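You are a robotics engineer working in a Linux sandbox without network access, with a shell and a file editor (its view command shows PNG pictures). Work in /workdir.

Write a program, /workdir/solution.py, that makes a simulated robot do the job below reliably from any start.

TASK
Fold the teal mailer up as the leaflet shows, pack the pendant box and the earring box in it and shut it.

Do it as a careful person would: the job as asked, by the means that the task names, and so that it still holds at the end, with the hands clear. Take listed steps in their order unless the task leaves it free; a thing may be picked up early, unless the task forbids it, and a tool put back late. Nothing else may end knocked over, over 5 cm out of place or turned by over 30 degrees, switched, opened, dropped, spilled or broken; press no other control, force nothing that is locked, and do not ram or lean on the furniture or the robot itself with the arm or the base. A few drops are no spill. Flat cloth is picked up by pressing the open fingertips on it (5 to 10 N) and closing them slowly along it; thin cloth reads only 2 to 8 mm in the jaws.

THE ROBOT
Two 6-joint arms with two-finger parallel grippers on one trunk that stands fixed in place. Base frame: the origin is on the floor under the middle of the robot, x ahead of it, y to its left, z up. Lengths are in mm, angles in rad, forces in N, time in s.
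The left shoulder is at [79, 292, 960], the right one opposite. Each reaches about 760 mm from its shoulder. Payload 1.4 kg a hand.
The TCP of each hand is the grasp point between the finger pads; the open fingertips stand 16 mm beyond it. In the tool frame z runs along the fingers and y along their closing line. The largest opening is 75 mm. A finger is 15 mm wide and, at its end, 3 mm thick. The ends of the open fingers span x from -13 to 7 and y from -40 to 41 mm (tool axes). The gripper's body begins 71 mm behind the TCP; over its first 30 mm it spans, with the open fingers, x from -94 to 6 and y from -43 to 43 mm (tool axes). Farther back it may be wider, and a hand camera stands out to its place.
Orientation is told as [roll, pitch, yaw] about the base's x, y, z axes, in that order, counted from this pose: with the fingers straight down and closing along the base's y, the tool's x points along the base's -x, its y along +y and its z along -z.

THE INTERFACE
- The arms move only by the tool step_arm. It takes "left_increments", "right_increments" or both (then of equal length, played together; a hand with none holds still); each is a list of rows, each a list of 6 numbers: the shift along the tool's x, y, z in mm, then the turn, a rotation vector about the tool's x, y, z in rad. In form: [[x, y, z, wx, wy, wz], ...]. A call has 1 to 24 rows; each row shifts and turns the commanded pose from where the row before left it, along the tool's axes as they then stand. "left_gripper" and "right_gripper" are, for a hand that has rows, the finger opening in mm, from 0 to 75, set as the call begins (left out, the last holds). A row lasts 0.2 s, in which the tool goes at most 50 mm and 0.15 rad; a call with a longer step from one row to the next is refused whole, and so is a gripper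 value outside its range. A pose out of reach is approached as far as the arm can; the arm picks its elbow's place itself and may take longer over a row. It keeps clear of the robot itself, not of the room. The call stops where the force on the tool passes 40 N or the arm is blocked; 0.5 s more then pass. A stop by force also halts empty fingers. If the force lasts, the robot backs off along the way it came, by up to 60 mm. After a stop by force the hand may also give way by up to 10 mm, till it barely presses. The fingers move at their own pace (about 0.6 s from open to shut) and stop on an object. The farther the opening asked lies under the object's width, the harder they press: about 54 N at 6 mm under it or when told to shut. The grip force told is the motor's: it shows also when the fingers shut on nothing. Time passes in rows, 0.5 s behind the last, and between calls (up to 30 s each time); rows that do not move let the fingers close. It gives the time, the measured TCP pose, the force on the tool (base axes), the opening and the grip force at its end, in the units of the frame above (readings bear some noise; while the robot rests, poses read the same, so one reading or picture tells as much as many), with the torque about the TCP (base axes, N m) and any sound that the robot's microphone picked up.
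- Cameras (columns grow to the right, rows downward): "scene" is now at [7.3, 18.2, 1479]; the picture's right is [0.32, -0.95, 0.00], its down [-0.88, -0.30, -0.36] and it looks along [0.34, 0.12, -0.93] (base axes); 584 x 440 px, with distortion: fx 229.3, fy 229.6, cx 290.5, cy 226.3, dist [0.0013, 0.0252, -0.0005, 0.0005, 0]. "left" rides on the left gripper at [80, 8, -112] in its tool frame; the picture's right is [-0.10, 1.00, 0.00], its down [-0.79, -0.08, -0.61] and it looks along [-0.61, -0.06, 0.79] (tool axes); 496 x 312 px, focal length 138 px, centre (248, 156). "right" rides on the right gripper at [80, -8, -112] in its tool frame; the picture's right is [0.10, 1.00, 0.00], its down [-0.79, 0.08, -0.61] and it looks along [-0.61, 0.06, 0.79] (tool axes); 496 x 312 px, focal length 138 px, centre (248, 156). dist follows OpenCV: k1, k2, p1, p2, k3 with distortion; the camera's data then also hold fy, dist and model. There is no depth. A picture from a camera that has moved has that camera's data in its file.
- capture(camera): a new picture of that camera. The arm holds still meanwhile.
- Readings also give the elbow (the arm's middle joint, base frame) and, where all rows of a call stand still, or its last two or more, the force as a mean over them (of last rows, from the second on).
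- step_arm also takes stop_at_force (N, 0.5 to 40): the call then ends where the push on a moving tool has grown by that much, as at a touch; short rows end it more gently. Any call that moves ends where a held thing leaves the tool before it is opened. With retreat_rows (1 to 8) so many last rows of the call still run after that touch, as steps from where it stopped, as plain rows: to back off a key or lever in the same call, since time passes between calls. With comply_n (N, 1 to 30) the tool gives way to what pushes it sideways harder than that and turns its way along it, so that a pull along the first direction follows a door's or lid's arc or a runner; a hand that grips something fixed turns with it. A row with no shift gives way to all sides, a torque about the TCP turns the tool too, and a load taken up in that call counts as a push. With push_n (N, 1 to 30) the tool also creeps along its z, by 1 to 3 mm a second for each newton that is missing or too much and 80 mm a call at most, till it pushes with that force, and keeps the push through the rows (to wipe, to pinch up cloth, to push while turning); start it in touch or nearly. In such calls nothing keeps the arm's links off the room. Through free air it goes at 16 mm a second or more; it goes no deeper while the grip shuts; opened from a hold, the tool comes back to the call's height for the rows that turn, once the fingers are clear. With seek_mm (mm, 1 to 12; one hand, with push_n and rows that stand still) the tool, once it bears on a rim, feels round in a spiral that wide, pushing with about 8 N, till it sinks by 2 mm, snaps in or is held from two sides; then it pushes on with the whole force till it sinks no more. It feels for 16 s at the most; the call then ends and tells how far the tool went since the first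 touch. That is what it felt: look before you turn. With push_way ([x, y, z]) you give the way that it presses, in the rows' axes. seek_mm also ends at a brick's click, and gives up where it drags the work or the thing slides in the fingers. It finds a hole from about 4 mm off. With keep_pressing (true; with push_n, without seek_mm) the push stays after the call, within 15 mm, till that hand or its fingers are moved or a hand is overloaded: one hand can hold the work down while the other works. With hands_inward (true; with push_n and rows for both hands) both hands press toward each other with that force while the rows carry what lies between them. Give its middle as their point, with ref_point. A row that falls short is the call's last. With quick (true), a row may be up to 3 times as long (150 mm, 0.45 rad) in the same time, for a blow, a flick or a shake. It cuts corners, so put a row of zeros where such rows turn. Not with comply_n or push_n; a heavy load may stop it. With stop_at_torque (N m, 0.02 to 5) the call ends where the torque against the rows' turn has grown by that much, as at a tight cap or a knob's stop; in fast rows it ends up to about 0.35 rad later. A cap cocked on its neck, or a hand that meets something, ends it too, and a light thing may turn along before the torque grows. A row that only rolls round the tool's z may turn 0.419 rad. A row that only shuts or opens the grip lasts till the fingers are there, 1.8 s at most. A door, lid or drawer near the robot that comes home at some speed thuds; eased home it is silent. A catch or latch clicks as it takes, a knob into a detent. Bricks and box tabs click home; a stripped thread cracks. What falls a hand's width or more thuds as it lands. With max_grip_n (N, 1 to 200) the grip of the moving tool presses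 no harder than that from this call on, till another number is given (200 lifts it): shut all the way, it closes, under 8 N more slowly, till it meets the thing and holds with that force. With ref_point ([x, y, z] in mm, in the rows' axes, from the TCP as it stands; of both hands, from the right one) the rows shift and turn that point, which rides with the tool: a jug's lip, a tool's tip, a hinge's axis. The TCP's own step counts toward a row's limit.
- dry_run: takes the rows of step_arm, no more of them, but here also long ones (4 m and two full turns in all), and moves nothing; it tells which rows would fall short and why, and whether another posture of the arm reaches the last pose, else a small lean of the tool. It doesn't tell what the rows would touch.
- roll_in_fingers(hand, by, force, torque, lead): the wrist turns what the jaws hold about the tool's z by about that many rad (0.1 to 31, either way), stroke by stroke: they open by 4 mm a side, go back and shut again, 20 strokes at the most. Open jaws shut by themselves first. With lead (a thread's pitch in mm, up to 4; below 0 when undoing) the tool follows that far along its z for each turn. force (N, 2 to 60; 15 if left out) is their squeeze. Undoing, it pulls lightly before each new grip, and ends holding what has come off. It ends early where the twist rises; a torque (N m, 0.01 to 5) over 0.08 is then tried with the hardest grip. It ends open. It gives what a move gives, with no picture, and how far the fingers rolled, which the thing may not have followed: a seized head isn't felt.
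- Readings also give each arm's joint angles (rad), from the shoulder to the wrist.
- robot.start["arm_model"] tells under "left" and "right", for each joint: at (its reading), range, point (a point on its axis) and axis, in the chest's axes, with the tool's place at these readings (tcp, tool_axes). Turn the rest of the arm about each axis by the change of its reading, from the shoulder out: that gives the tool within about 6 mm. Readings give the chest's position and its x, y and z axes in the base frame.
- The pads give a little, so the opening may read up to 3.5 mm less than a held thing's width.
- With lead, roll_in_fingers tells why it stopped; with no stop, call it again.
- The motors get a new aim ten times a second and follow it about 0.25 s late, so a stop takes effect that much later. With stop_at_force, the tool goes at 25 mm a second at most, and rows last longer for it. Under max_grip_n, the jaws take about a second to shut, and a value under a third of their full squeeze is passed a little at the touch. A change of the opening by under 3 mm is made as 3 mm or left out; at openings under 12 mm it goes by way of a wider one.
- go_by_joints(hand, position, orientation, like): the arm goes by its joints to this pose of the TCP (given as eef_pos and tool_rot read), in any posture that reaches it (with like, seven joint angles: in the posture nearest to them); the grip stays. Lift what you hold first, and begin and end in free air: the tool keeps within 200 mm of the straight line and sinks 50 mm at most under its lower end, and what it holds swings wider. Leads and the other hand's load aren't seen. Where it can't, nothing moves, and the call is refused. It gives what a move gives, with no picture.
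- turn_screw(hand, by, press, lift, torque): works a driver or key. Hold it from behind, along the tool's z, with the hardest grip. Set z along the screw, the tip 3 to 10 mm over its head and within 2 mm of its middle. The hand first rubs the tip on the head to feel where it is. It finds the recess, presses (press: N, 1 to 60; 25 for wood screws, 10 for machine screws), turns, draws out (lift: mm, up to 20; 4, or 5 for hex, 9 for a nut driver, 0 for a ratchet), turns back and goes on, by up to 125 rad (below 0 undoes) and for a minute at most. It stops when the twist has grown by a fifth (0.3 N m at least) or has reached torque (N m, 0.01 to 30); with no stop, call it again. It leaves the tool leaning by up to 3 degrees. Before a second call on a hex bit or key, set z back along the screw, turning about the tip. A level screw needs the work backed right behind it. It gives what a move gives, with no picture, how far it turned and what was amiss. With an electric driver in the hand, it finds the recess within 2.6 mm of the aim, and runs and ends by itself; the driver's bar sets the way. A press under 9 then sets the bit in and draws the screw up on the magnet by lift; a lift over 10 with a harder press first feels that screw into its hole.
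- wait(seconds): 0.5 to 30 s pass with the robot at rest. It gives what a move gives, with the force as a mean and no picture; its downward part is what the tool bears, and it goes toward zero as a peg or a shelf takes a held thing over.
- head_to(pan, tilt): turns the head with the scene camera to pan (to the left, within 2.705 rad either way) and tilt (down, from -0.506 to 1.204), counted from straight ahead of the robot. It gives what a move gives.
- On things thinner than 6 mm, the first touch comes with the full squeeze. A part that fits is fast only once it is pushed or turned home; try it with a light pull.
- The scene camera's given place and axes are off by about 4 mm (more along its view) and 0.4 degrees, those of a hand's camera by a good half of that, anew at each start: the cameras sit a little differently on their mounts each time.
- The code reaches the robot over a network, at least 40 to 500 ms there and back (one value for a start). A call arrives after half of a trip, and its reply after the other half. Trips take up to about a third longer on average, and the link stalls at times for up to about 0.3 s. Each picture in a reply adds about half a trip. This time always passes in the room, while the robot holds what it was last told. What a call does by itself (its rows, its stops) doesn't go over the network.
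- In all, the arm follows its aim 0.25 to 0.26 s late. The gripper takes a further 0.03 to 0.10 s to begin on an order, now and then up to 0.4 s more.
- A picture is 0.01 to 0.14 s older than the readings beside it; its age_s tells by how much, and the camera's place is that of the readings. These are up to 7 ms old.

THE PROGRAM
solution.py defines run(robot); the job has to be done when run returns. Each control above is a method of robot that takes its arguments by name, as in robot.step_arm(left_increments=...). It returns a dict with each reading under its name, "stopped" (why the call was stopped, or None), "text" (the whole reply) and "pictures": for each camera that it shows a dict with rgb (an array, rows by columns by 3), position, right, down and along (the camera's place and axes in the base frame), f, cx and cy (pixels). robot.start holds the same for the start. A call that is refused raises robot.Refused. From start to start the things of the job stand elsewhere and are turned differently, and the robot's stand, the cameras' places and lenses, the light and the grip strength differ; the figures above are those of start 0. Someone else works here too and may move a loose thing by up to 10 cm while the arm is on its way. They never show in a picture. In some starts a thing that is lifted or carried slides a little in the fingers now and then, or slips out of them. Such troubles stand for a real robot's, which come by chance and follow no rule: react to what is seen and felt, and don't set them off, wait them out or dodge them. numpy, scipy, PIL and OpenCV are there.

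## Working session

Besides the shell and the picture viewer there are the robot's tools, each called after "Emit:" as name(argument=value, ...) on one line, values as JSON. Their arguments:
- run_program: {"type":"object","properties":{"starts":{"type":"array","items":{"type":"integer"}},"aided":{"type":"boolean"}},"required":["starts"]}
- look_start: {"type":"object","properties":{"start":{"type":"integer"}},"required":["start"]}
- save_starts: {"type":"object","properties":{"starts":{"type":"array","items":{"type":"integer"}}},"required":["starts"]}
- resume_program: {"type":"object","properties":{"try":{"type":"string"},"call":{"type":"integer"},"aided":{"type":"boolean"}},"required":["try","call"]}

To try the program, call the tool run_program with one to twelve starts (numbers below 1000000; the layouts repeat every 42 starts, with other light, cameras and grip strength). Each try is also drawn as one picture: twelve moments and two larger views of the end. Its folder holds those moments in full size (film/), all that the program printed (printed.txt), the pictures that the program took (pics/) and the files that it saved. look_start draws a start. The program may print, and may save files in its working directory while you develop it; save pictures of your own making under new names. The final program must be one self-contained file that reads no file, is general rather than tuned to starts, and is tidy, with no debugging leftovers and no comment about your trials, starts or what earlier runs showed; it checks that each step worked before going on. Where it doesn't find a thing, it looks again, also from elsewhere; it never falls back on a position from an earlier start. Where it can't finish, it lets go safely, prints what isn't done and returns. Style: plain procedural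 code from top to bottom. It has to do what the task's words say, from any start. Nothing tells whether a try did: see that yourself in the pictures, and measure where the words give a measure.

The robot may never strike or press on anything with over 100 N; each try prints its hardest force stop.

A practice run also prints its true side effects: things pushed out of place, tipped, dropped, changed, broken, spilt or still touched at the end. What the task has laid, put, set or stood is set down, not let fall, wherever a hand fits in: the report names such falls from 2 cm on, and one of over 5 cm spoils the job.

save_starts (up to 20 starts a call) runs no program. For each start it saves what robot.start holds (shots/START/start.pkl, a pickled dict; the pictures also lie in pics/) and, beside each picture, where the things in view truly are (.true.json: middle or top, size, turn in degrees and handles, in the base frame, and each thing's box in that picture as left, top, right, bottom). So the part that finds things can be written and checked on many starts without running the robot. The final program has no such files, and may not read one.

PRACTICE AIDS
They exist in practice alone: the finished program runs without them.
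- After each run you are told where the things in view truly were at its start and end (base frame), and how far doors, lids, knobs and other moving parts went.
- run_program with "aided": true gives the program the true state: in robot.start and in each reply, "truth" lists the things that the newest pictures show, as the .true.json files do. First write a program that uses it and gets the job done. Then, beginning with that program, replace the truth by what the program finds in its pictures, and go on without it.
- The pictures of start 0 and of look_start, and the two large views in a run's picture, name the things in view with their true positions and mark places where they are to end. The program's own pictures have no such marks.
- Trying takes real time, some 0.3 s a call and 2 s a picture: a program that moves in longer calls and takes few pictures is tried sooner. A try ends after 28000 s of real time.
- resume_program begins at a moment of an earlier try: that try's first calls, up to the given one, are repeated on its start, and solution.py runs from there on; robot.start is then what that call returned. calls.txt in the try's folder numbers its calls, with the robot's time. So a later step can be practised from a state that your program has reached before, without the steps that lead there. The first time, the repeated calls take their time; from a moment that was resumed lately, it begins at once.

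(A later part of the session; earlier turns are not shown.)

```bash
cd /workdir; sed -n 420,818p ops.py
```

```text
    normal, inward = (np.reshape(job.get(key, 0), (-1, 1)) for key in ('force', 'snug'))
    return normal * frames[:, :3, 2] * (step > 0) - inward * frames[:, :3, 0]


def plan_push(hand, job, beside=None, seed=None):
    """The best way for the shut fingers to do a job: its mark, its figures and its path through the job's shapes."""
    shapes = np.vstack([shape({'tilt': 0}), shape(job['bends'])])
    low, high = np.sort(job['spots'], 0)

    def judge(figures):
        paths, flank = push_paths(job, figures)
        cost = 0.6 * np.maximum(flank.max(1) - job.get('flank', 6), 0) + 0.01 * np.abs(figures[:, 4:10]).sum(1)
        cost += 0.03 * np.abs(figures[:, 10:] - (low + high) / 2).sum(1)
        if 'under' in job:
            back = -paths[:, 1, :3, 2] @ mailer()[:3, :3]
            cost += 0.6 * np.maximum(np.degrees(np.arctan2(back[:, 2], back[:, :2] @ unit(job['entry'][:2]))) - job['under'], 0)
            cost += 2 * np.maximum(lead(paths[:, 1], [0, 0, 1]) - 3.2, 0)
        return rate(hand, paths, 0, shapes, cost, beside, family(job['panel']))

    figures, mark = search([-270, -270, 0, 0, *[-40] * 3, *[-20] * 3, *low], [180, 180, 88, 1, *[40] * 3, *[20] * 3, *high], judge, 2500, 12, seed)
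    return mark, figures, push_paths(job, figures[None])[0][0, 1:]


def press(hand, make_job, figures):
    """Lead a panel through the job's shapes with the shut fingers. Gives the job, the path and the panel's normals."""
    path = push_paths(make_job(), figures[None])[0][0]
    approach(hand, np.vstack([shift(0, 0, max(TABLE + 15 - path[0, 2, 3], 0)) @ path[:1], path]), 0)
    look_again(hand)
    job = make_job()
    entry, *path = push_paths(job, figures[None])[0][0]
    path, normals, forces = np.array(path), panel(job['panel'], shape(job['bends']))[:, :3, 2], push_forces(job)
    debug('push', hand, described(path[0]), described(path[(len(path) - 1) // 2]), described(path[-1]))
    settle(hand, shift(0, 0, 3) @ entry)
    move(hand, [entry, path[0]], speed=7)
    entered = described(where(hand))
    held, weight = S['goal'][other(hand)]
    for steps in np.array_split(np.arange(len(path)), job.get('parts', 2)):
        braced = weight[:3] - forces[steps] * [0.8, 0.8, 0] * (other(hand) in S['hold'])
        drive({hand: aim_along(hand, path[steps], forces[steps]), other(hand): aim_along(other(hand), [held] * len(steps), braced)},
              speed=job.get('speed', 10))
        entered += described(where(hand))
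        if 'parts' in job: peek(hand, job['panel'])
    for force in job.get('stamp', ()):
        move(hand, path[-1], force * normals[-1], speed=6, rest=3)
    debug('   got', entered, S['reply'][hand + '_force'])
    peek(hand, next(iter(job['bends'])))
    return job, path, normals, (held, weight)


def push(hand, make_job, figures):
    """Overbend a crease, and let it come back to rest."""
    job, path, normals, holding = press(hand, make_job, figures)
    crease, bent = next(iter(job['bends'].items()))
    rest = max(set_after(min(bent[-1], 156)), angle(crease))
    pause(1)
    steps = np.arange(len(bent) - 2, max(np.searchsorted(bent, rest - 4) - 2, -1), -1)
    easing = job['force'] * normals[steps] * np.maximum(bent[steps, None] - rest, 0) / (bent[-1] - rest)
    drive({hand: aim_along(hand, path[steps], easing), other(hand): aim_along(other(hand), *holding)}, speed=10)
    move(hand, shift(*(-6 * normals[steps[-1]])) @ path[steps[-1]] @ shift(0, 0, -15), speed=20)
    S['x'][SLOT[crease]] = rest
    look(crease, *[name for name in family(crease)[1:] if 'ear' in name])


def stroke(hand, make_job, figures):
    """Push the lid to where it stays by itself."""
    job, path, normals, holding = press(hand, make_job, figures)
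    clear = shift(*(-12 * normals[-1])) @ path[-1]
    drive({hand: aim_along(hand, clear), other(hand): aim_along(other(hand), *holding)}, speed=4)
    move(hand, clear @ shift(0, 0, -30), speed=15)
    S['x'][:22] = shape(job['bends'])[-1]
    look(otherwise=SPRUNG)


def fork_paths(job, figures):
    """Paths on which the nearly shut fingers slip over a panel's edge, turn with it and come off again.
    Also gives how deep the panel sits between them."""
    frames = panel(job['panel'], shape(job['bends']))
    way, first, last, out, along = figures.T[:, :, None]
    slant = first + (last - first) * np.linspace(0, 1, len(frames))
    local = shift(out, along) @ turn(2, slant) @ turn(1, -90) @ turn(2, 90 * np.sign(way))
    lines = BORDER[INDEX[job['panel']]]
    depth = (-(local[..., :2, 3] @ lines[:, :2].T + lines[:, 2]) / np.maximum(-local[..., :2, 2] @ lines[:, :2].T, 0.01)).min(-1)
    paths = frames @ local
    clear = paths @ shift(0, 0, -depth - 16)
    return np.concatenate([clear[:, :1], paths, clear[:, -1:]], 1), depth


def plan_fork(hand, job, beside=None, seed=None):
    shapes = shape(job['bends'])

    def judge(figures):
        paths, depth = fork_paths(job, figures)
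        cost = 0.6 * np.maximum(np.abs(depth - 29).max(1) - 3, 0) + 0.03 * np.abs(figures[:, 1] - figures[:, 2]) + 0.01 * np.abs(figures[:, 1])
        marks = rate(hand, paths[:, 1:-1], 3, shapes, cost, beside, [job['panel']])
        good = marks > -999
        ends = rate(hand, paths[good][:, [0, 1, -2, -1]], FORK_OPEN, shapes[[0, 0, -1, -1]], cost[good], beside, [job['panel']], False)
        marks[good] = np.minimum(marks[good], ends)
        return marks

    figures, mark = search([-1, -110, -110, 20, -job['width']], [1, 110, 110, 36, job['width']], judge, 4000, 9, seed)
    return mark, figures, fork_paths(job, figures[None])[0][0, 1:-1]


def fork(hand, make_job, figures):
    """Bend a crease with its panel held lightly between the fingers."""
    approach(hand, fork_paths(make_job(), figures[None])[0][0], FORK_OPEN)
    look_again(hand)
    job = make_job()
    entry, *path, out = fork_paths(job, figures[None])[0][0]
    debug('fork', hand, figures, described(path[0]), described(path[-1]))
    settle(hand, entry)
    move(hand, path[0], speed=10)
    move(hand, path[0], grip=0, max_grip_n=12, rest=5)
    if S['reply'][hand + '_width'] < 0.8:
        raise Trouble('the %s hand missed the %s' % (hand, job['panel']))
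    move(hand, path[1:-2], speed=10, rest=5)
    debug('   got', described(where(hand)), described(path[-3]), S['reply'][hand + '_force'], S['reply'][hand + '_width'], S['reply'][hand + '_grasp_force'])
    peek(hand, job['panel'])
    move(hand, path[-2:], speed=10)
    move(hand, path[-1], grip=FORK_OPEN, max_grip_n=200)
    move(hand, out, speed=12)
    S['x'][:22] = shape(job['bends'])[-1]
    look(*[name for name in job['bends'] if name != 'tilt'])


def plan_fold(hand, job, attempts=3):
    """Work for this hand and a hold by the other that keep clear of each other: by how much they beat a fair mark, the hold, the work."""
    def holding(path):
        beside = None if path is None else joints_for(hand, path)
        if not job['pins']:
            return 99, None
        if job['pins'][0] in HOLDS:
            return HOLDS[job['pins'][0]][0](other(hand), shape(job['bends']), beside)
        loads = ((inv(mailer()) @ path)[:, :3, 3], push_forces(job) @ mailer()[:3, :3]) if 'force' in job else None
        return max((plan_pin(other(hand), spots, shape(job['bends']), beside, loads=loads) for spots in job['pins']), key=lambda plan: plan[0])

    plan, fair, found = job.get('how', PUSH)[0], job.get('fair', 2), []
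    for attempt in range(attempts):
        hold_first = job['pins'] == [CLAMP] and attempt == 0
        mark, figures, path = (99, None, None) if hold_first else plan(hand, job)
        held, place = holding(path)
        if not hold_first:
            found.append((min(mark, held) - fair, place, figures))
        if hold_first or held < min(mark, 5):
            mark, figures, path = plan(hand, job, joints_for(other(hand), mailer() @ place), figures)
            held, place = holding(path)
            found.append((min(mark, held) - fair, place, figures))
        debug('plan', hand, job['panel'], 'work %.0f pin %.0f' % (mark, held))
        if max(mark for mark, *_ in found) > 0:
            break
    return max(found, key=lambda plan: plan[0])


def ease(hand, job):
    free = card_room(shape(job['bends'])).min()
    return free if free < 0 else plan_fold(hand, job, 1)[0]


def fold(hand, make_job, leeway):
    """One hand pins the mailer, the other does the job. Tells whether they could, with so much less than a fair mark."""
    helper, job, mark = other(hand), make_job(), -99
    plan, act = job.get('how', PUSH)
    fair = job.get('fair', 2)
    if card_room(shape(job['bends'])).min() < -leeway:
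        return False
    if still_holds(helper, job['pins'], shape(job['bends'])):
        mark, figures, _ = plan(hand, job, S['q'][helper])
        debug('plan', hand, job['panel'], 'work %.0f, same pin' % mark)
    if mark < fair + 2:
        mark, place, figures = plan_fold(hand, job)
        if mark < -leeway:
            return False
        let_go(hand)
        if not job['pins']:
            park(helper)
        elif job['pins'][0] in HOLDS:
            HOLDS[job['pins'][0]][1](helper, place)
        else:
            pin(helper, place, 16 if place[2, 3] > 30 else 20)
        figures = plan(hand, make_job(), S['q'][helper], figures)[1]
    act(hand, make_job, figures)
    return True


PUSH, STROKE, FORK = (plan_push, push), (plan_push, stroke), (plan_fork, fork)


def run_to(crease, most, least=-70, count=8, early=0):
    return {crease: np.linspace(max(angle(crease) - early, least), most, count), 'tilt': np.zeros(count)}


def riding(name, count=8):
    """The angles of a flap that rides on the fingers while they scoop under it."""
    return {name: np.linspace(max(angle(name), 42), max(angle(name), 30), count)}


def scoop_job(most=96):
    return dict(panel='lid', bends=run_to('back wall', most, 4) | riding('left lid wing'), spots=[(-98, 162), (-92, 176)], force=1.3,
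                inward=(20, 0), soon=3.5, entry=(-52, 0, 0), under=33, pins=[((-20, -30), (74, 30))])


def back_job(most=156):
    return dict(panel='lid', bends=run_to('back wall', most), spots=[(-66, 120), (30, 130)], inward=(0, -18), wide=True, force=1.6,
                stamp=(8, 16), pins=[STRIP['right']])


def front_job(most=158):
    job = dict(panel='front wall', bends=run_to('front wall', most, count=10), force=2.2, stamp=(8, 18), pins=[((-60, 0), (60, 24))])
    if angle('front wall') > 45:
        return job | dict(spots=[(24, -99), (70, -95)], entry=(0, -12, -4))
    return job | dict(bends=run_to('front wall', most, 8, 10, 4), spots=[(24, -109), (60, -109)], inward=(0, 7), soon=2.5, flank=10,
                      entry=(0, -17, 6), under=60, snug=1.3 * (np.arange(10) < 3))


def upright_job(wall, side):
    y = 1 if 'back' in wall else -1
    return dict(panel=wall, bends=run_to(wall, 94, count=4), spots=[(-75, 90 * y), (75, 96 * y)], force=1.0, pins=[STRIP[other(side)]])


def across(side):
    """Where to pin the mailer for work on this side."""
    return [perch(other(side)) if rolled(other(side)) else ((35 * SIDE[side] - 35, -30), (35 * SIDE[side] + 35, 25))]


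def wing_job(side, most=160):
    x, wing = -SIDE[side], side + ' lid wing'
    return dict(panel=wing, bends=run_to(wing, most) | {'lid': angle('lid') + np.array([0, 5, 6, 4, 1, -3, -6, -8])},
                spots=[(114 * x, 148), (117 * x, 156)], inward=(3 * x, 6), force=1.9, flank=2, pins=[CLAMP])


def there_and_back(crease, most, rest):
    return {crease: np.r_[np.linspace(angle(crease), most, 5), (most + rest) / 2, rest], 'tilt': np.zeros(7)}


def flatten_job(side, most=-29):
    wing = side + ' lid wing'
    return dict(how=FORK, panel=wing, bends=there_and_back(wing, most, -6), width=25, pins=[STRIP[other(side)]] * (not rolled(other(side))) + across(side))


def tuck_job(most=108, lean=-20):
    """The lid is leaned back meanwhile, which brings the whole turn within the wrist's range."""
    lid = np.interp(np.arange(7), [0, 4, 6], [angle('lid'), lean, -5])
    return dict(how=FORK, panel='tuck flap', bends=there_and_back('tuck flap', most, 56) | {'lid': lid}, width=58, pins=[CLAMP])


def ear_job(name, most=156):
    x, y = -SIDE[name.split()[0]], 1 if 'back' in name else -1
    return dict(panel=name, bends=run_to(name, most, count=9), spots=[(120 * x, 65 * y), (127 * x, 72 * y)], force=1.0, flank=1,
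                pins=across(name.split()[0]))


def side_job(side):
    x, outer, most = -SIDE[side], side + ' outer wall', 91
    job = dict(panel=outer, force=2.0, pins=across(side))
    if angle(outer) > 30:
        return job | dict(bends=run_to(outer, most), spots=[(136 * x, -25), (144 * x, 25)])
    return job | dict(bends=run_to(outer, most, 5) | riding(side + ' inner wall'), spots=[(172 * x, -25), (177 * x, 25)], inward=(-32 * x, 0), entry=(62 * x, 0, 0), under=35)


# ---------------------------------------------------------------- rolling a side wall

# Step by step: the opening, the angles of outer wall, wall top and inner wall, and where the fingertip is on the inner wall.
BITE = np.array([[60, 0, 0, 0, 40, 16], [60, 0, 0, 0, 40, 5], [60, 75, 6, 28, 40, 5], [60, 90, 17, 42, 40, 4], [56, 90, 45, 42, 42, 3],
                 [53, 90, 70, 42, 46, 3], [48, 90, 94, 42, 51, 2], [37, 90, 96, 54, 52, 2], [26, 90, 92, 72, 53, 2], [10.5, 90, 82, 98, 52, 2]])


def bite_paths(job, figures):
    """The open fingers lay the inner wall over with one tip and come down astride the outer wall."""
    x = -SIDE[job['panel'].split()[0]]
    way, ahead, y, swing, roll = figures.T[:, :, None]
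    early = np.array([1, 1, 1, 1, 0.6, 0.3, 0, 0, 0, 0])
    R = mailer() @ turn(1, x * roll * early) @ turn(2, swing * early) @ turn(0, ahead) @ stance(90 * np.sign(way))
    tips = (panel(job['panel'], shape(job['bends'])) @ shift(BITE[:, 4], x * y, -BITE[:, 5]))[..., :3, 3]
    return pose(R, tips - R[..., :3, 1] * np.sign(way)[..., None] * x * BITE[:, :1] / 2)


def plan_bite(hand, job, beside=None, seed=None):
    shapes = shape(job['bends'])

    def judge(figures):
        paths = bite_paths(job, figures)
        cost = 0.1 * np.abs(figures[:, 1:] - [10, 0, 0, 38]).sum(1)
        return np.min([rate(hand, paths[:, part], BITE[part[1], 0], shapes[part], cost, beside, SIDE_WALLS) for part in ([0, 2, 3], [4, 5], [6, 7, 8])], 0)

    figures, mark = search([-1, -30, -22, -20, 25], [1, 45, 22, 20, 50], judge, 300, 7, seed)
    return mark, figures, bite_paths(job, figures[None])[0]


def bite(hand, make_job, figures):
    """Roll a side wall over the ears, till its tab sits in the slot."""
    approach(hand, bite_paths(make_job(), figures[None])[0], BITE[0, 0])
    look_again(hand)
    job = make_job()
    path, names = bite_paths(job, figures[None])[0], list(job['bends'])
    debug('bite', hand, figures)
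    settle(hand, path[0])
    move(hand, path[1:4], speed=8)
    peek(hand, names[2])
    for T, opening in zip(path[4:-1], BITE[4:-1, 0]):
        move(hand, T, speed=8, grip=opening, max_grip_n=15)
    peek(hand, names[2])
    S['clicked'] = False
    for force in (22, 45):
        move(hand, path[-1], grip=0, max_grip_n=force, speed=3, rest=8)
        debug('squeezed', S['reply'][hand + '_width'], S['reply'][hand + '_grasp_force'], described(where(hand)), S['reply'][hand + '_force'])
        peek(hand, names[2])
        if S['reply'][hand + '_width'] < 10.5:
            break
    held = pose(path[-1], where(hand)[:3, 3])
    for roll in (7, -3, 9, -4, 9):
        move(hand, pose(mailer() @ turn(1, roll * SIDE[hand]) @ inv(mailer()) @ held, held[:3, 3]), [0, 0, -17], grip=0, max_grip_n=15, speed=3, rest=3)
        debug('seating', S['reply'][hand + '_width'], S['reply'][hand + '_grasp_force'], described(where(hand)), S['reply'][hand + '_force'])
        peek(hand, names[2])
        if S['clicked']:
            break
    move(hand, held, speed=6)
    move(hand, held, grip=34, max_grip_n=200)
    move(hand, held @ shift(0, 0, -75), speed=12)
    S['x'][:22] = shape(dict(zip(names + ['front wall', 'back wall'], (90, 81, 99, 89, 89))))
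    if not S['clicked']:
        look(otherwise=dict(zip(names, (51, 53, 55))))
    if angle(names[0]) > 80 and raised(names[2]) > 165:
        S['latched'].add(hand)
        look()


def bite_job(side):
    bends = {name: np.maximum(BITE[:, 1 + k], min(angle(name), 90)) for k, name in enumerate(family(side + ' outer wall'))}
    return dict(how=(plan_bite, bite), panel=side + ' inner wall', bends=bends, fair=-10,
                pins=[perch(other(side)) if rolled(other(side)) else STRIP[other(side)]])


# ---------------------------------------------------------------- shutting the lid

# Step by step: the angles of lid and tuck flap, then how far along and how far off the flap and the lid the two fingertips are.
SHUT = np.array([[0, 55, 42, 14, 125, 24], [0, 55, 42, 2, 115, 20], [14, 66, 42, 0, 100, 14], [21, 85, 42, 0, 84, 7], [24, 103, 41, 0, 72, 0],
                 [36, 116, 38, 0, 72, 0], [50, 122, 36, 0, 72, 0], [65, 116, 33, 0, 72, 0], [74, 106, 20, 9, 70, 0], [82, 98, 9, 13, 68, 0],
                 [91, 90, -4, 14, 66, 0]])
SPRUNG = {'lid': 45, 'tuck flap': 55}


def shut_paths(job, figures):
    """The open fingers come down astride the crease of the tuck flap: one bends the flap in, the other presses the lid.
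    Also gives the openings."""
    way, pitch, late, x, roll, swing = figures.T[:, :, None]
    early = np.clip((7 - np.arange(len(SHUT))) / 3, 0, 1)
    front, rear = ((inv(mailer()) @ panel(name, shape(job['bends'])) @ shift(SHUT[:, k], 0, -CARD - SHUT[:, k + 1]))[:, :3, 3]
                   for k, name in ((2, 'tuck flap'), (4, 'lid')))
    opening = np.linalg.norm(rear - front, axis=1)
    roll = np.degrees(np.arcsin((rear - front)[:, 2] / opening)) + roll * np.clip((4 - np.arange(len(SHUT))) / 2, 0, 1)
    R = turn(2, swing * early) @ turn(0, roll) @ turn(1, late + (pitch - late) * early) @ stance(90 + 90 * np.sign(way))
    middle = front + R[..., :3, 1] * -np.sign(way)[..., None] * opening[:, None] / 2 + x[..., None] * [1, 0, 0]
    middle[..., 2] += 6 * np.abs(R[..., 2, 0])
    return mailer() @ pose(R, middle), opening


def plan_shut(hand, job, beside=None, seed=None):
    shapes = shape(job['bends'])

    def judge(figures):
        (paths, opening), cost = shut_paths(job, figures), 0.05 * np.abs(figures[:, 1:] - [0, 0, 0, 10, 0]).sum(1)
        return np.min([rate(hand, paths[:, part], opening[part[0]], shapes[part], cost, beside, ['lid', 'tuck flap', 'front wall'])
                       for part in ([0, 1, 2, 3], [4, 5, 6, 7], [8, 9, 10])], 0)

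    figures, mark = search([-1, -50, -50, -30, 0, -12], [1, 50, 50, 30, 36, 12], judge, 500, 7, seed)
    return mark, figures, shut_paths(job, figures[None])[0][0]


def shut(hand, make_job, figures):
    """Lead the tuck flap in behind the front wall and press the lid home."""
    approach(hand, shut_paths(make_job(), figures[None])[0][0], 58)
    look_again(hand)
    job = make_job()
    (path,), openings = shut_paths(job, figures[None])
    debug('shut', hand, figures)
    settle(hand, path[0])
    along = -panel('lid', shape(job['bends']))[:, :3, 0]
    for T, row, opening, way, bend, press in zip(path[1:], SHUT[1:], openings[1:], along[1:], [0, 0.4, 1.1, 1.8, 2.2, 2.3, 1.9, 0, 0, 0], [0, 0, 0, 0, 1, 1.5, 2, 4, 4.5, 8]):
        force = bend * way - [0, 0, press]
        drive({hand: aim_along(hand, T, force), other(hand): aim_along(other(hand), S['goal'][other(hand)][0], force * [-0.7, -0.7, 0])}, speed=6, **{hand + '_gripper': float(opening)})
        S['opening'][hand] = opening
        debug('shutting', row[:2], S['reply'][hand + '_width'], described(where(hand)), described(T))
        peek(hand, 'tuck flap')
    pause(2)
    move(hand, shift(0, 0, 30) @ path[-1], speed=8)
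    S['x'][:22] = shape({'lid': 90, 'tuck flap': 90})
    look(otherwise=SPRUNG)


def shut_job():
    bends = {name: np.r_[np.maximum(SHUT[:7, k], angle(name)), SHUT[7:, k]] for k, name in enumerate(('lid', 'tuck flap'))}
    bends['tuck flap'][:2] = angle('tuck flap')
    return dict(how=(plan_shut, shut), panel='tuck flap', bends=bends, pins=[PROP])


def home_job():
    lid = np.linspace(min(angle('lid'), 85), 91, 4)
    bends = {'lid': lid, 'tuck flap': np.interp(lid, [55, 70, 91], [107, 103, 89]), 'tilt': 0 * lid}
    return dict(how=STROKE, panel='lid', bends=bends, spots=[(-25, 190), (25, 200)], force=1.5, flank=0, speed=5, stamp=(4, 8), pins=[])
```

```bash
cd /workdir; cat model.py motion.py
```

```text
from kin import *


# ---------------------------------------------------------------- the mailer
# Mailer frame: origin on the table under the middle of the base, x to the right, y toward the lid.

def blank():
    """Each panel: parent, a point of its crease, its outward direction and its outline, all as it lies flat."""
    def both(half):
        return half + [(-x, y) for x, y in half[::-1]]

    panels = {
        'base': (None, (0, 0), 0, both([(93.3, -51.5), (93.3, 51.5)])),
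        'front wall': ('base', (0, -51.5), -90, both([(90, -114), (90, -51.5)])),
        'back wall': ('base', (0, 51.5), 90, both([(90, 51.5), (90, 114.4)])),
        'lid': ('back wall', (0, 114.4), 90, both([(82, 114.4), (82, 214)])),
        'tuck flap': ('lid', (0, 214), 90, both([(77, 214), (77, 252), (72, 265), (59, 270)]))}
    ear = [(90, 54), (137, 54), (137, 97.5), (112, 112), (90, 112)]
    for side, s in (('left ', -1), ('right ', 1)):
        for name, parent, point, outline in (
                ('front ear', 'front wall', (90, -83), [(x, -y) for x, y in ear[::-1]]),
                ('back ear', 'back wall', (90, 83), ear),
                ('outer wall', 'base', (93.3, 0), [(93.3, -52), (156.3, -52), (156.3, 52), (93.3, 52)]),
                ('wall top', side + 'outer wall', (156.3, 0), [(156.3, -48.5), (163.3, -48.5), (163.3, 48.5), (156.3, 48.5)]),
                ('inner wall', side + 'wall top', (163.3, 0), [(163.3, -48.5), (224, -45.5), (224, 45.5), (163.3, 48.5)]),
                ('lid wing', 'lid', (82, 165), [(82, 115.5), (100, 122), (120, 138), (136, 159), (136, 186), (82, 205)])):
            panels[side + name] = (parent, (s * point[0], point[1]), 90 - 90 * s, [(s * x, y) for x, y in outline[::s]])
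    return panels


BLANK = blank()
NAMES = list(BLANK)
INDEX = {name: i for i, name in enumerate(NAMES)}
PARENT = [INDEX.get(BLANK[name][0], -1) for name in NAMES]
FLAT = np.array([shift(*BLANK[name][1]) @ turn(2, BLANK[name][2]) for name in NAMES])
OUTLINE = [apply(inv(FLAT[i]), [(x, y, 0) for x, y in BLANK[name][3]])[:, :2] for i, name in enumerate(NAMES)]
CARD = 1.5


def borders(outline):
    """The lines round a convex outline as (nx, ny, c), positive outside, padded to eight."""
    d = unit(np.roll(outline, -1, 0) - outline)
    n = np.c_[d[:, 1], -d[:, 0]]
    return np.resize(np.c_[n, -(n * outline).sum(1)], (8, 3))


BORDER = np.array([borders(outline) for outline in OUTLINE])

# The estimate S['x']: the mailer's place, its creases, how it is raised off the table,
# for each arm the joints' offsets, a shift, the camera's seat and the joints' passing play, and the scene camera's seat.
SLOT = {name: i for i, name in enumerate(['x', 'y', 'yaw'] + NAMES[1:] + ['lift', 'tilt', 'roll'])}
ARM = {'left': 22, 'right': 43, 'scene': 64}
SIZE = 70


def angle(name):
    return S['x'][SLOT[name]]


def shape(changes=None):
    """The mailer as estimated, with some figures changed; lists of figures give a run of shapes."""
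    values = np.broadcast_arrays(0, *(changes or {}).values())
    x = S['x'][:22] + np.zeros(values[0].shape + (1,))
    for name, value in zip(changes or {}, values[1:]):
        x[..., SLOT[name]] = value
    return x


def mailer(x=None):
    x = S['x'] if x is None else x
    return shift(x[..., 0], x[..., 1], TABLE) @ turn(2, x[..., 2])


def panels(x):
    """Frames of all panels: x outward from the crease, y along it, z the way it folds."""
    x = np.asarray(x)
    lift, tilt, roll = np.moveaxis(x[..., 19:22], -1, 0)
    frames = [mailer(x) @ shift(0, 51.5, CARD + lift) @ turn(0, -tilt) @ turn(1, roll) @ shift(0, -51.5)]
    for i in range(1, len(NAMES)):
        frames.append(frames[PARENT[i]] @ inv(FLAT[PARENT[i]]) @ FLAT[i] @ turn(1, -x[..., 2 + i]))
    return np.stack(frames, -3)


def panel(name, x=None):
    return panels(shape() if x is None else x)[..., INDEX[name], :, :]


def depth_in(name, points):
    """How far points of a panel's plane lie inside its outline."""
    return -(points[..., :2] @ BORDER[INDEX[name], :, :2].T + BORDER[INDEX[name], :, 2]).max(-1)


def inland(points):
    """How far points lie inside the table's front edge."""
    return points[..., :2] @ S['edge'][:2] - S['edge'][2]


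RIM = [np.vstack([np.linspace(a, b, int(np.linalg.norm(b - a) / 18) + 1, endpoint=False) for a, b in zip(outline, np.roll(outline, -1, 0))])
       for outline in OUTLINE]


def box_distance(points, frame, half):
    d = np.abs(apply(inv(frame), points.reshape(-1, 3))) - half
    return (np.linalg.norm(np.maximum(d, 0), axis=1) + np.minimum(d.max(1), 0)).reshape(points.shape[:-1])


def plate_distance(points):
    return np.hypot(np.maximum(points[..., 0] - 172, 0), np.maximum(np.abs(points[..., 2] - 865) - 42, 0))


def card_points(frames):
    return np.concatenate([apply(frames[..., i, :, :], np.c_[rim, 0 * rim[:, 0]]) for i, rim in enumerate(RIM)], -2)


def card_room(shapes):
    """Free room round the mailer in each of these shapes; its base has to stay on the table."""
    points = card_points(panels(shapes))
    free = np.minimum(plate_distance(points).min(-1), inland(points[..., :len(RIM[0]), :]).min(-1))
    for frame, half in S['things'].values():
        free = np.minimum(free, box_distance(points, frame, half).min(-1))
    return free


def card_distance(frames, points):
    """Distance of points (..., K, n, 3) from each panel of the K shapes: (..., K, panel, n)."""
    local = apply(inv(frames).astype(np.float32), points[..., None, :, :]).astype(np.float32)
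    outside = (local[..., :2] @ np.swapaxes(BORDER[..., :2], 1, 2).astype(np.float32) + BORDER[:, None, :, 2].astype(np.float32)).max(-1)
    return np.hypot(np.maximum(outside, 0), local[..., 2]) - CARD


# ---------------------------------------------------------------- shapes of the robot
# Hand poses below are those of the fingertips' end, with the tool's axes.

TIP = 16.0
ARM_BALLS = np.array([
    [1, 0, 0, 264, 50], [2, 0, 0, 60, 40], [2, -18, 0, 118, 36], [2, -40, 0, 182, 38], [2, -60, 0, 245, 42],
    [2, -60, 16, 250, 42], [2, -60, -16, 250, 42], [3, 0, 0, 74, 34], [3, -38, 0, 74, 40], [3, 20, 0, 74, 40],
    [3, -35, 0, 35, 38], [4, 0, 0, 0, 34], [4, 0, 0, 35, 32]])


def hand_balls(opening):
    """Balls (x, y, z, radius) that fill the hand."""
    balls = []
    for h, width, count in ((1.5, 12, 3), (7, 17, 3), (13, 22, 3), (20, 28, 3), (28, 34, 3), (38, 41, 3), (50, 50, 3), (62, 60, 3), (74, 80, 4)):
        r = 1.25 + 0.115 * h
        for x in np.linspace(6 - r, 6 - width + r, count):
            balls += [(x, s * (opening / 2 + r), -h, r) for s in (-1, 1)]
    balls += [(x, y, -98, 15) for x in (-8, -32, -56, -80) for y in (-29, 0, 29)]
    return np.array(balls + [(-44, 0, -130, 32), (10, 0, -135, 12), (45, 0, -138, 12), (92, 0, -132, 24)])


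def calibrated(hand, q, x=None):
    """True link frames for joint readings q."""
    c = (S['x'] if x is None else x)[..., ARM[hand]:]
    return shift(*c[..., 6:9].T)[..., None, :, :] @ links(hand, q + c[..., :6] + c[..., 15:21])


def tip_pose(hand, q):
    return calibrated(hand, q)[..., 5, :, :] @ shift(0, 0, TIP)


def joints_for(hand, T):
    c = S['x'][ARM[hand]:]
    return inverse(hand, shift(*-c[6:9]) @ T @ shift(0, 0, -TIP)) - c[:6] - c[15:21]


def body(hand, q, opening, frames=calibrated):
    """Centres (..., n, 3) and radii of the balls of arm and hand, and how far each lies behind the fingertips."""
    F = frames(hand, q)
    G = F[..., ARM_BALLS[:, 0], :, :]
    arm = (G[..., :3, :3] @ ARM_BALLS[:, 1:4, None])[..., 0] + G[..., :3, 3]
    balls = np.vstack([hand_balls(opening), *S['load'].get(hand, [])])
    centres = np.concatenate([arm, apply(F[..., 5, :, :] @ shift(0, 0, TIP), balls[:, :3])], -2)
    return centres, np.r_[ARM_BALLS[:, 4], balls[:, 3]], np.r_[np.full(len(ARM_BALLS), 200), -balls[:, 2]]


def room(hand, q, opening, shapes=None, touching=()):
    """Least free room (mm) along joint paths (..., K, 6); the fingertips may be nearer to the panels that they are to touch."""
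    centres, radii, behind = body(hand, q, opening)
    near = np.maximum(0, 16 - 0.3 * behind) * bool(touching)
    slack = 0.3 * near - radii
    free = centres[..., 2] - TABLE + near - radii
    frames = panels(np.atleast_2d(shape() if shapes is None else shapes))
    free = np.minimum(free, (card_distance(frames, centres) + 0.7 * np.outer([name in touching for name in NAMES], near)).min(-2) + slack)
    for frame, half in S['things'].values():
        free = np.minimum(free, box_distance(centres, frame, half) + slack)
    free = np.minimum(free, np.where(np.arange(len(radii)) > 3, plate_distance(centres) - radii - 12, 99))
    limits = 2.5 * np.minimum(q - LOW, HIGH - q).min(-1)
    return np.minimum(free.min(-1), limits).min(-1)


def arm_gap(hand, q, other_q):
    """Free room between the two arms, less a margin for the robot's own guard."""
    def coarse(hand, q):
        centres, radii, behind = body(hand, q, S['opening'][hand], links)
        keep = (behind > 70) | (np.arange(len(behind)) % 5 == 0)
        return centres[..., keep, :], radii[keep]

    (a, ra), (b, rb) = coarse(hand, q), coarse(other(hand), other_q)
    d = (a * a).sum(-1)[..., :, None] + (b * b).sum(-1)[..., None, :] - 2 * a @ np.swapaxes(b, -1, -2)
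    return (np.sqrt(np.maximum(d, 0)) - ra[:, None] - rb).min((-1, -2)) - 25


def other(hand):
    return 'left' if hand == 'right' else 'right'
from model import *


# ---------------------------------------------------------------- moving

STIFFNESS = np.array([400, 400, 400, 10, 10, 10.0])
FRICTION = np.array([0.12, 0.22, 0.22, 0.55, 0.7, 0.55])  # degrees by which a moving joint trails its aim
RANDOM = np.random.default_rng(0)


class Trouble(Exception):
    """A step that could not be done."""


def note(reply):
    S['reply'] = reply
    S['clicked'] = S.get('clicked') or 'heard: click' in reply['text']
    S['q'] = {hand: inverse(hand, reading(reply, hand)) for hand in HANDS}
    return reply


def where(hand):
    return tip_pose(hand, S['q'][hand])


def sag(hand, q, load):
    """How far the soft joints have to be aimed past q for the hand to exert a load: force (N) and torque (N mm)."""
    J = jacobian(hand, q, apply(forward(hand, q), [0, 0, TIP]))
    return np.degrees(J @ load / 1000 / STIFFNESS)


def bearing(T, point, force):
    """The load of a force that acts at a point of the hand."""
    return np.r_[force, np.cross(T[:3, :3] @ point, force)]


def drive(paths, speed=40, rest=0, grip=None, **options):
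    """Play joint paths, one for each hand in paths, at so many mm a row."""
    paths = {hand: np.vstack([S['aim'][hand], path]) for hand, path in paths.items()}
    count = max(len(path) for path in paths.values())
    paths = {hand: path[np.minimum(np.arange(count), len(path) - 1)] for hand, path in paths.items()}
    fine = np.linspace(0, count - 1, 12 * (count - 1) + 1)
    need = np.zeros(len(fine) - 1)
    speed = np.interp(fine[1:], np.arange(1, count), np.resize(speed, count - 1))

    def at(path, t):
        return np.stack([np.interp(t, np.arange(count), path[:, j]) for j in range(6)], 1)

    for hand, path in paths.items():
        q = at(path, fine)
        T = forward(hand, q)
        step = inv(T[:-1]) @ T[1:]
        spin = Rotation.from_matrix(step[:, :3, :3]).magnitude()
        need = np.max([need, np.linalg.norm(step[:, :3, 3], axis=1) / speed, spin / np.minimum(0.115, speed / 150),
                       np.abs(np.diff(q, axis=0)).max(1) / 10], 0)
    clock = np.r_[0, np.cumsum(need + 1e-6)]
    t = np.interp(np.linspace(0, clock[-1], int(clock[-1]) + 2), clock, fine)
    t = np.r_[t, [count - 1] * rest]
    aims = {hand: at(path, t) for hand, path in paths.items()}
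    for hand in paths if grip is not None else ():
        options[hand + '_gripper'] = S['opening'][hand] = float(grip)
    sent = {hand: [S['sent'][hand]] for hand in paths}
    for hand, q in aims.items():
        for aim, step in zip(q[1:], np.diff(q, axis=0)):
            S['trail'][hand] = np.clip(S['trail'][hand] + 3 * step, -FRICTION, FRICTION)
            sent[hand].append(aim + S['trail'][hand] + S['bias'][hand])
    for first in range(0, len(t) - 1, 24):
        for hand, q in sent.items():
            T = forward(hand, np.array(q[first:first + 25]))
            options[hand + '_increments'] = [untwist(step).tolist() for step in inv(T[:-1]) @ T[1:]]
            S['aim'][hand], S['sent'][hand] = aims[hand][first:first + 25][-1], q[first:first + 25][-1]
        reply = note(S['robot'].step_arm(**options))
        short = re.search(r'(?:as far as the arm can:|stopped in) row (\d+)', reply['text'])
        if reply['stopped'] or short:
            row = first + (int(short[1]) if short else 1)
            rest = {hand: aims[hand][min(row, len(t) - 1):] if hand in aims else S['aim'][hand] for hand in HANDS}
            for hand in HANDS if reply['stopped'] else aims:
                S['lost'].add(hand)
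                S['aim'][hand] = S['sent'][hand] = S['q'][hand] if reply['stopped'] else sent[hand][row - 1]
            debug('stopped:', reply['stopped'], [l for l in reply['text'].split('\n') if 'reach' in l], reply['left_force'], reply['right_force'])
            if 'held thing' in str(reply['stopped']) and not S['load']:
                return drive(rest, speed.min())
            S['goal'].update({hand: (where(hand), np.zeros(6)) for hand in HANDS})
            raise Trouble('a hand met something' if reply['stopped'] else 'a pose was out of reach')


def recall(hand):
    """After a stop, tell a hand in free air anew where it is."""
    if hand in S['lost']:
        T = forward(hand, S['q'][hand])
        S['aim'][hand] = S['sent'][hand] = S['q'][hand]
        S['goal'][hand] = where(hand), np.zeros(6)
        note(S['robot'].go_by_joints(hand=hand, position=T[:3, 3].tolist(),
                                     orientation=Rotation.from_matrix((T @ DOWN)[:3, :3]).as_euler('xyz').tolist()))
        S['lost'].remove(hand)


def between(A, B, count):
    spin = untwist(inv(A) @ B)[3:]
    return np.array([pose(A @ twist([0, 0, 0, *spin * t]), A[:3, 3] + t * (B - A)[:3, 3]) for t in np.linspace(0, 1, count + 1)[1:]])


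def aim_along(hand, poses, forces=None):
    """Joint aims that take the fingertips straight through these poses, pressing with these forces."""
    poses = np.reshape(poses, (-1, 4, 4))
    loads = np.zeros((len(poses), 6))
    if forces is not None:
        loads[:, :np.shape(forces)[-1]] = forces
    last, last_force = S['goal'][hand]
    path = []
    for T, force in zip(poses, loads):
        for k, P in enumerate(between(last, T, 4)):
            q = joints_for(hand, P)
            path.append(np.clip(q + sag(hand, q, last_force + (force - last_force) * (k + 1) / 4), LOW + [1, 1, -12, 1, 1, 1], HIGH - 1))
        last, last_force = T, force
    S['goal'][hand] = last, last_force


def move(hand, poses, forces=None, **options):
    drive({hand: aim_along(hand, poses, forces)}, **options)


def settle(hand, goal, within=1.5, tries=2, **options):
    """Go to a pose in free air and learn what the joints fall short by."""
    move(hand, goal, speed=20, **options)
    for _ in range(tries):
        if np.linalg.norm((goal - where(hand))[:3, 3]) > within:
            S['bias'][hand] = np.clip(S['bias'][hand] + 0.6 * (S['aim'][hand] - S['q'][hand]), -2 * FRICTION - 0.2, 2 * FRICTION + 0.2)
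            move(hand, goal)


def route(hand, goal, opening):
    """A joint path to goal that keeps clear of everything: two trees are grown from its ends till they meet."""
    ends = np.clip([joints_for(hand, S['goal'][hand][0]), goal], LOW + 1, HIGH - 1)
    tips = tip_pose(hand, ends)

    def free(q):
        return np.minimum(room(hand, q[:, None], opening), arm_gap(hand, q, S['q'][other(hand)]))

    def line(a, b):
        return np.linspace(a, b, int(np.abs(b - a).max() / 1.5) + 3)[1:]

    def reach(a, b):
        """The part of the straight way from a to b that is clear, and whether that is all of it."""
        path = line(a, b)
        for first in range(0, len(path), 12):
            q = path[first:first + 12]
            gone = np.linalg.norm(tip_pose(hand, q)[:, None, :3, 3] - tips[:, :3, 3], axis=2)
            clear = free(q) > np.minimum((start_room - 2 + 0.15 * gone).min(1), 22)
            if not clear.all():
                return path[:max(first + clear.argmin() - 1, 0)], False
        return path, True

    def branch(tree, node):
        return branch(tree, tree[node][1]) + [tree[node][0]] if node else [tree[0][0]]

    start_room = free(ends)
    if start_room[1] < -8:
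        raise Trouble('no room for the %s hand at its goal' % hand)
    trees = [[(q, 0)] for q in ends]
    for attempt in range(1200):
        side = attempt % 2
        tree, far = trees[side], trees[1 - side]
        node = RANDOM.integers(len(tree))
        if attempt < 2:
            target = tree[0][0]
        elif RANDOM.random() < 0.7:
            T = tip_pose(hand, tree[node][0])
            target = joints_for(hand, shift(*RANDOM.normal([0, 0, 50], 45)) @ T @ shift(0, 0, -RANDOM.uniform(0, 80)))
        else:
            target = tree[node][0] + RANDOM.normal(0, 25, 6)
        grown = reach(tree[node][0], np.clip(target, LOW, HIGH))[0]
        if len(grown):
            tree.append((grown[-1], node))
            nearest = np.argmin([np.abs(q - grown[-1]).max() for q, _ in far])
            if reach(grown[-1], far[nearest][0])[1]:
                way = branch(tree, len(tree) - 1) + branch(far, nearest)[::-1]
                way = way[::-1] if side else way
                break
    else:
        raise Trouble('no free way for the %s hand' % hand)
    path = np.vstack([way[0]] + [line(a, b) for a, b in zip(way, way[1:])])
    for _ in range(40 * (attempt > 1)):
        i, j = sorted(RANDOM.integers(len(path), size=2))
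        if j > i + 4 and reach(path[i], path[j])[1]:
            path = np.vstack([path[:i + 1], line(path[i], path[j]), path[j + 1:]])
    return path


def travel(hand, goal, grip=None):
    opening = S['opening'][hand] if grip is None else grip
    recall(hand)
    S['x'][ARM[hand] + 15:ARM[hand] + 21] = 0
    path = route(hand, joints_for(hand, goal), opening)
    S['goal'][hand] = goal, np.zeros(6)
    drive({hand: path}, speed=np.clip(0.7 * room(hand, path[:, None], opening), 10, 40), grip=grip)


def stance(yaw, toward=0.0, lean=0.0):
    """A hand pointing down, its back toward yaw, its wrist leaning by lean toward that direction."""
    return turn(2, toward) @ turn(1, lean) @ turn(2, np.subtract(yaw, toward)) @ DOWN


def stances(count, lean=60):
    return stance(RANDOM.uniform(-180, 180, count), RANDOM.uniform(-180, 180, count), lean * np.sqrt(RANDOM.uniform(0, 1, count)))


def rate(hand, paths, opening, shapes=None, cost=0.0, beside=None, touching=NAMES, smooth=True):
    """Marks for candidate paths (N, K, 4, 4): free room in mm, less their cost. beside holds the other arm's joints meanwhile."""
    q = joints_for(hand, paths)
    inside = np.minimum(q - LOW, HIGH - q).min((1, 2))
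    cost = cost + smooth * np.maximum(np.abs(np.diff(q, axis=1)).max((1, 2), initial=0) - 60, 0) + 0.15 * np.maximum(56 - q[..., 2].min(1), 0)
    low = np.minimum(apply(paths, [[-87, -35, -98], [-87, 35, -98], [92, 0, -132]])[..., 2].min((1, 2)) - TABLE - 25, 0)
    good = np.argsort(0.2 * cost - np.minimum(2.5 * inside, 8) - low)[:450]
    parts = np.array_split(good, len(good) // 40 + 1)
    free = np.concatenate([room(hand, q[part], opening, shapes, touching) for part in parts])
    marks = np.full(len(paths), -9999.0)
    marks[good] = np.minimum(free, 14) + 0.03 * np.minimum(inside[good], 25) - cost[good] + 2 * np.minimum(free - 5, 0)
    if beside is not None:
        gap = np.concatenate([arm_gap(hand, q[part], beside).min(-1) for part in parts])
        marks[good] += 0.2 * np.minimum(gap - 35, 0) + 2 * np.minimum(gap - 12, 0)
    return marks


def search(low, high, judge, count=1500, rounds=8, seed=None):
    """The best figures between low and high, and their mark: good ones that differ are varied in the next round."""
    width = np.subtract(high, low) + 1e-9
    figures = RANDOM.uniform(low, high, (count, len(low)))
    if seed is not None:
        figures[0] = seed
    for k in range(rounds):
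        marks = judge(figures)
        best = []
        for n in np.argsort(-marks):
            if len(best) < 14 and all(np.abs((figures[n] - figures[best]) / width).max(1) > 0.3 * max(1 - 1.6 * k / rounds, 0)):
                best.append(n)
        parents = figures[np.resize(best, 140)]
        spread = 0.1 * 0.15 ** (k / rounds) * width * (RANDOM.random(parents.shape) < 0.6)
        figures, mark = np.clip(np.vstack([figures[best], parents + RANDOM.normal(0, 1, spread.shape) * spread]), low, high), marks[best[0]]
    return figures[0], mark
```

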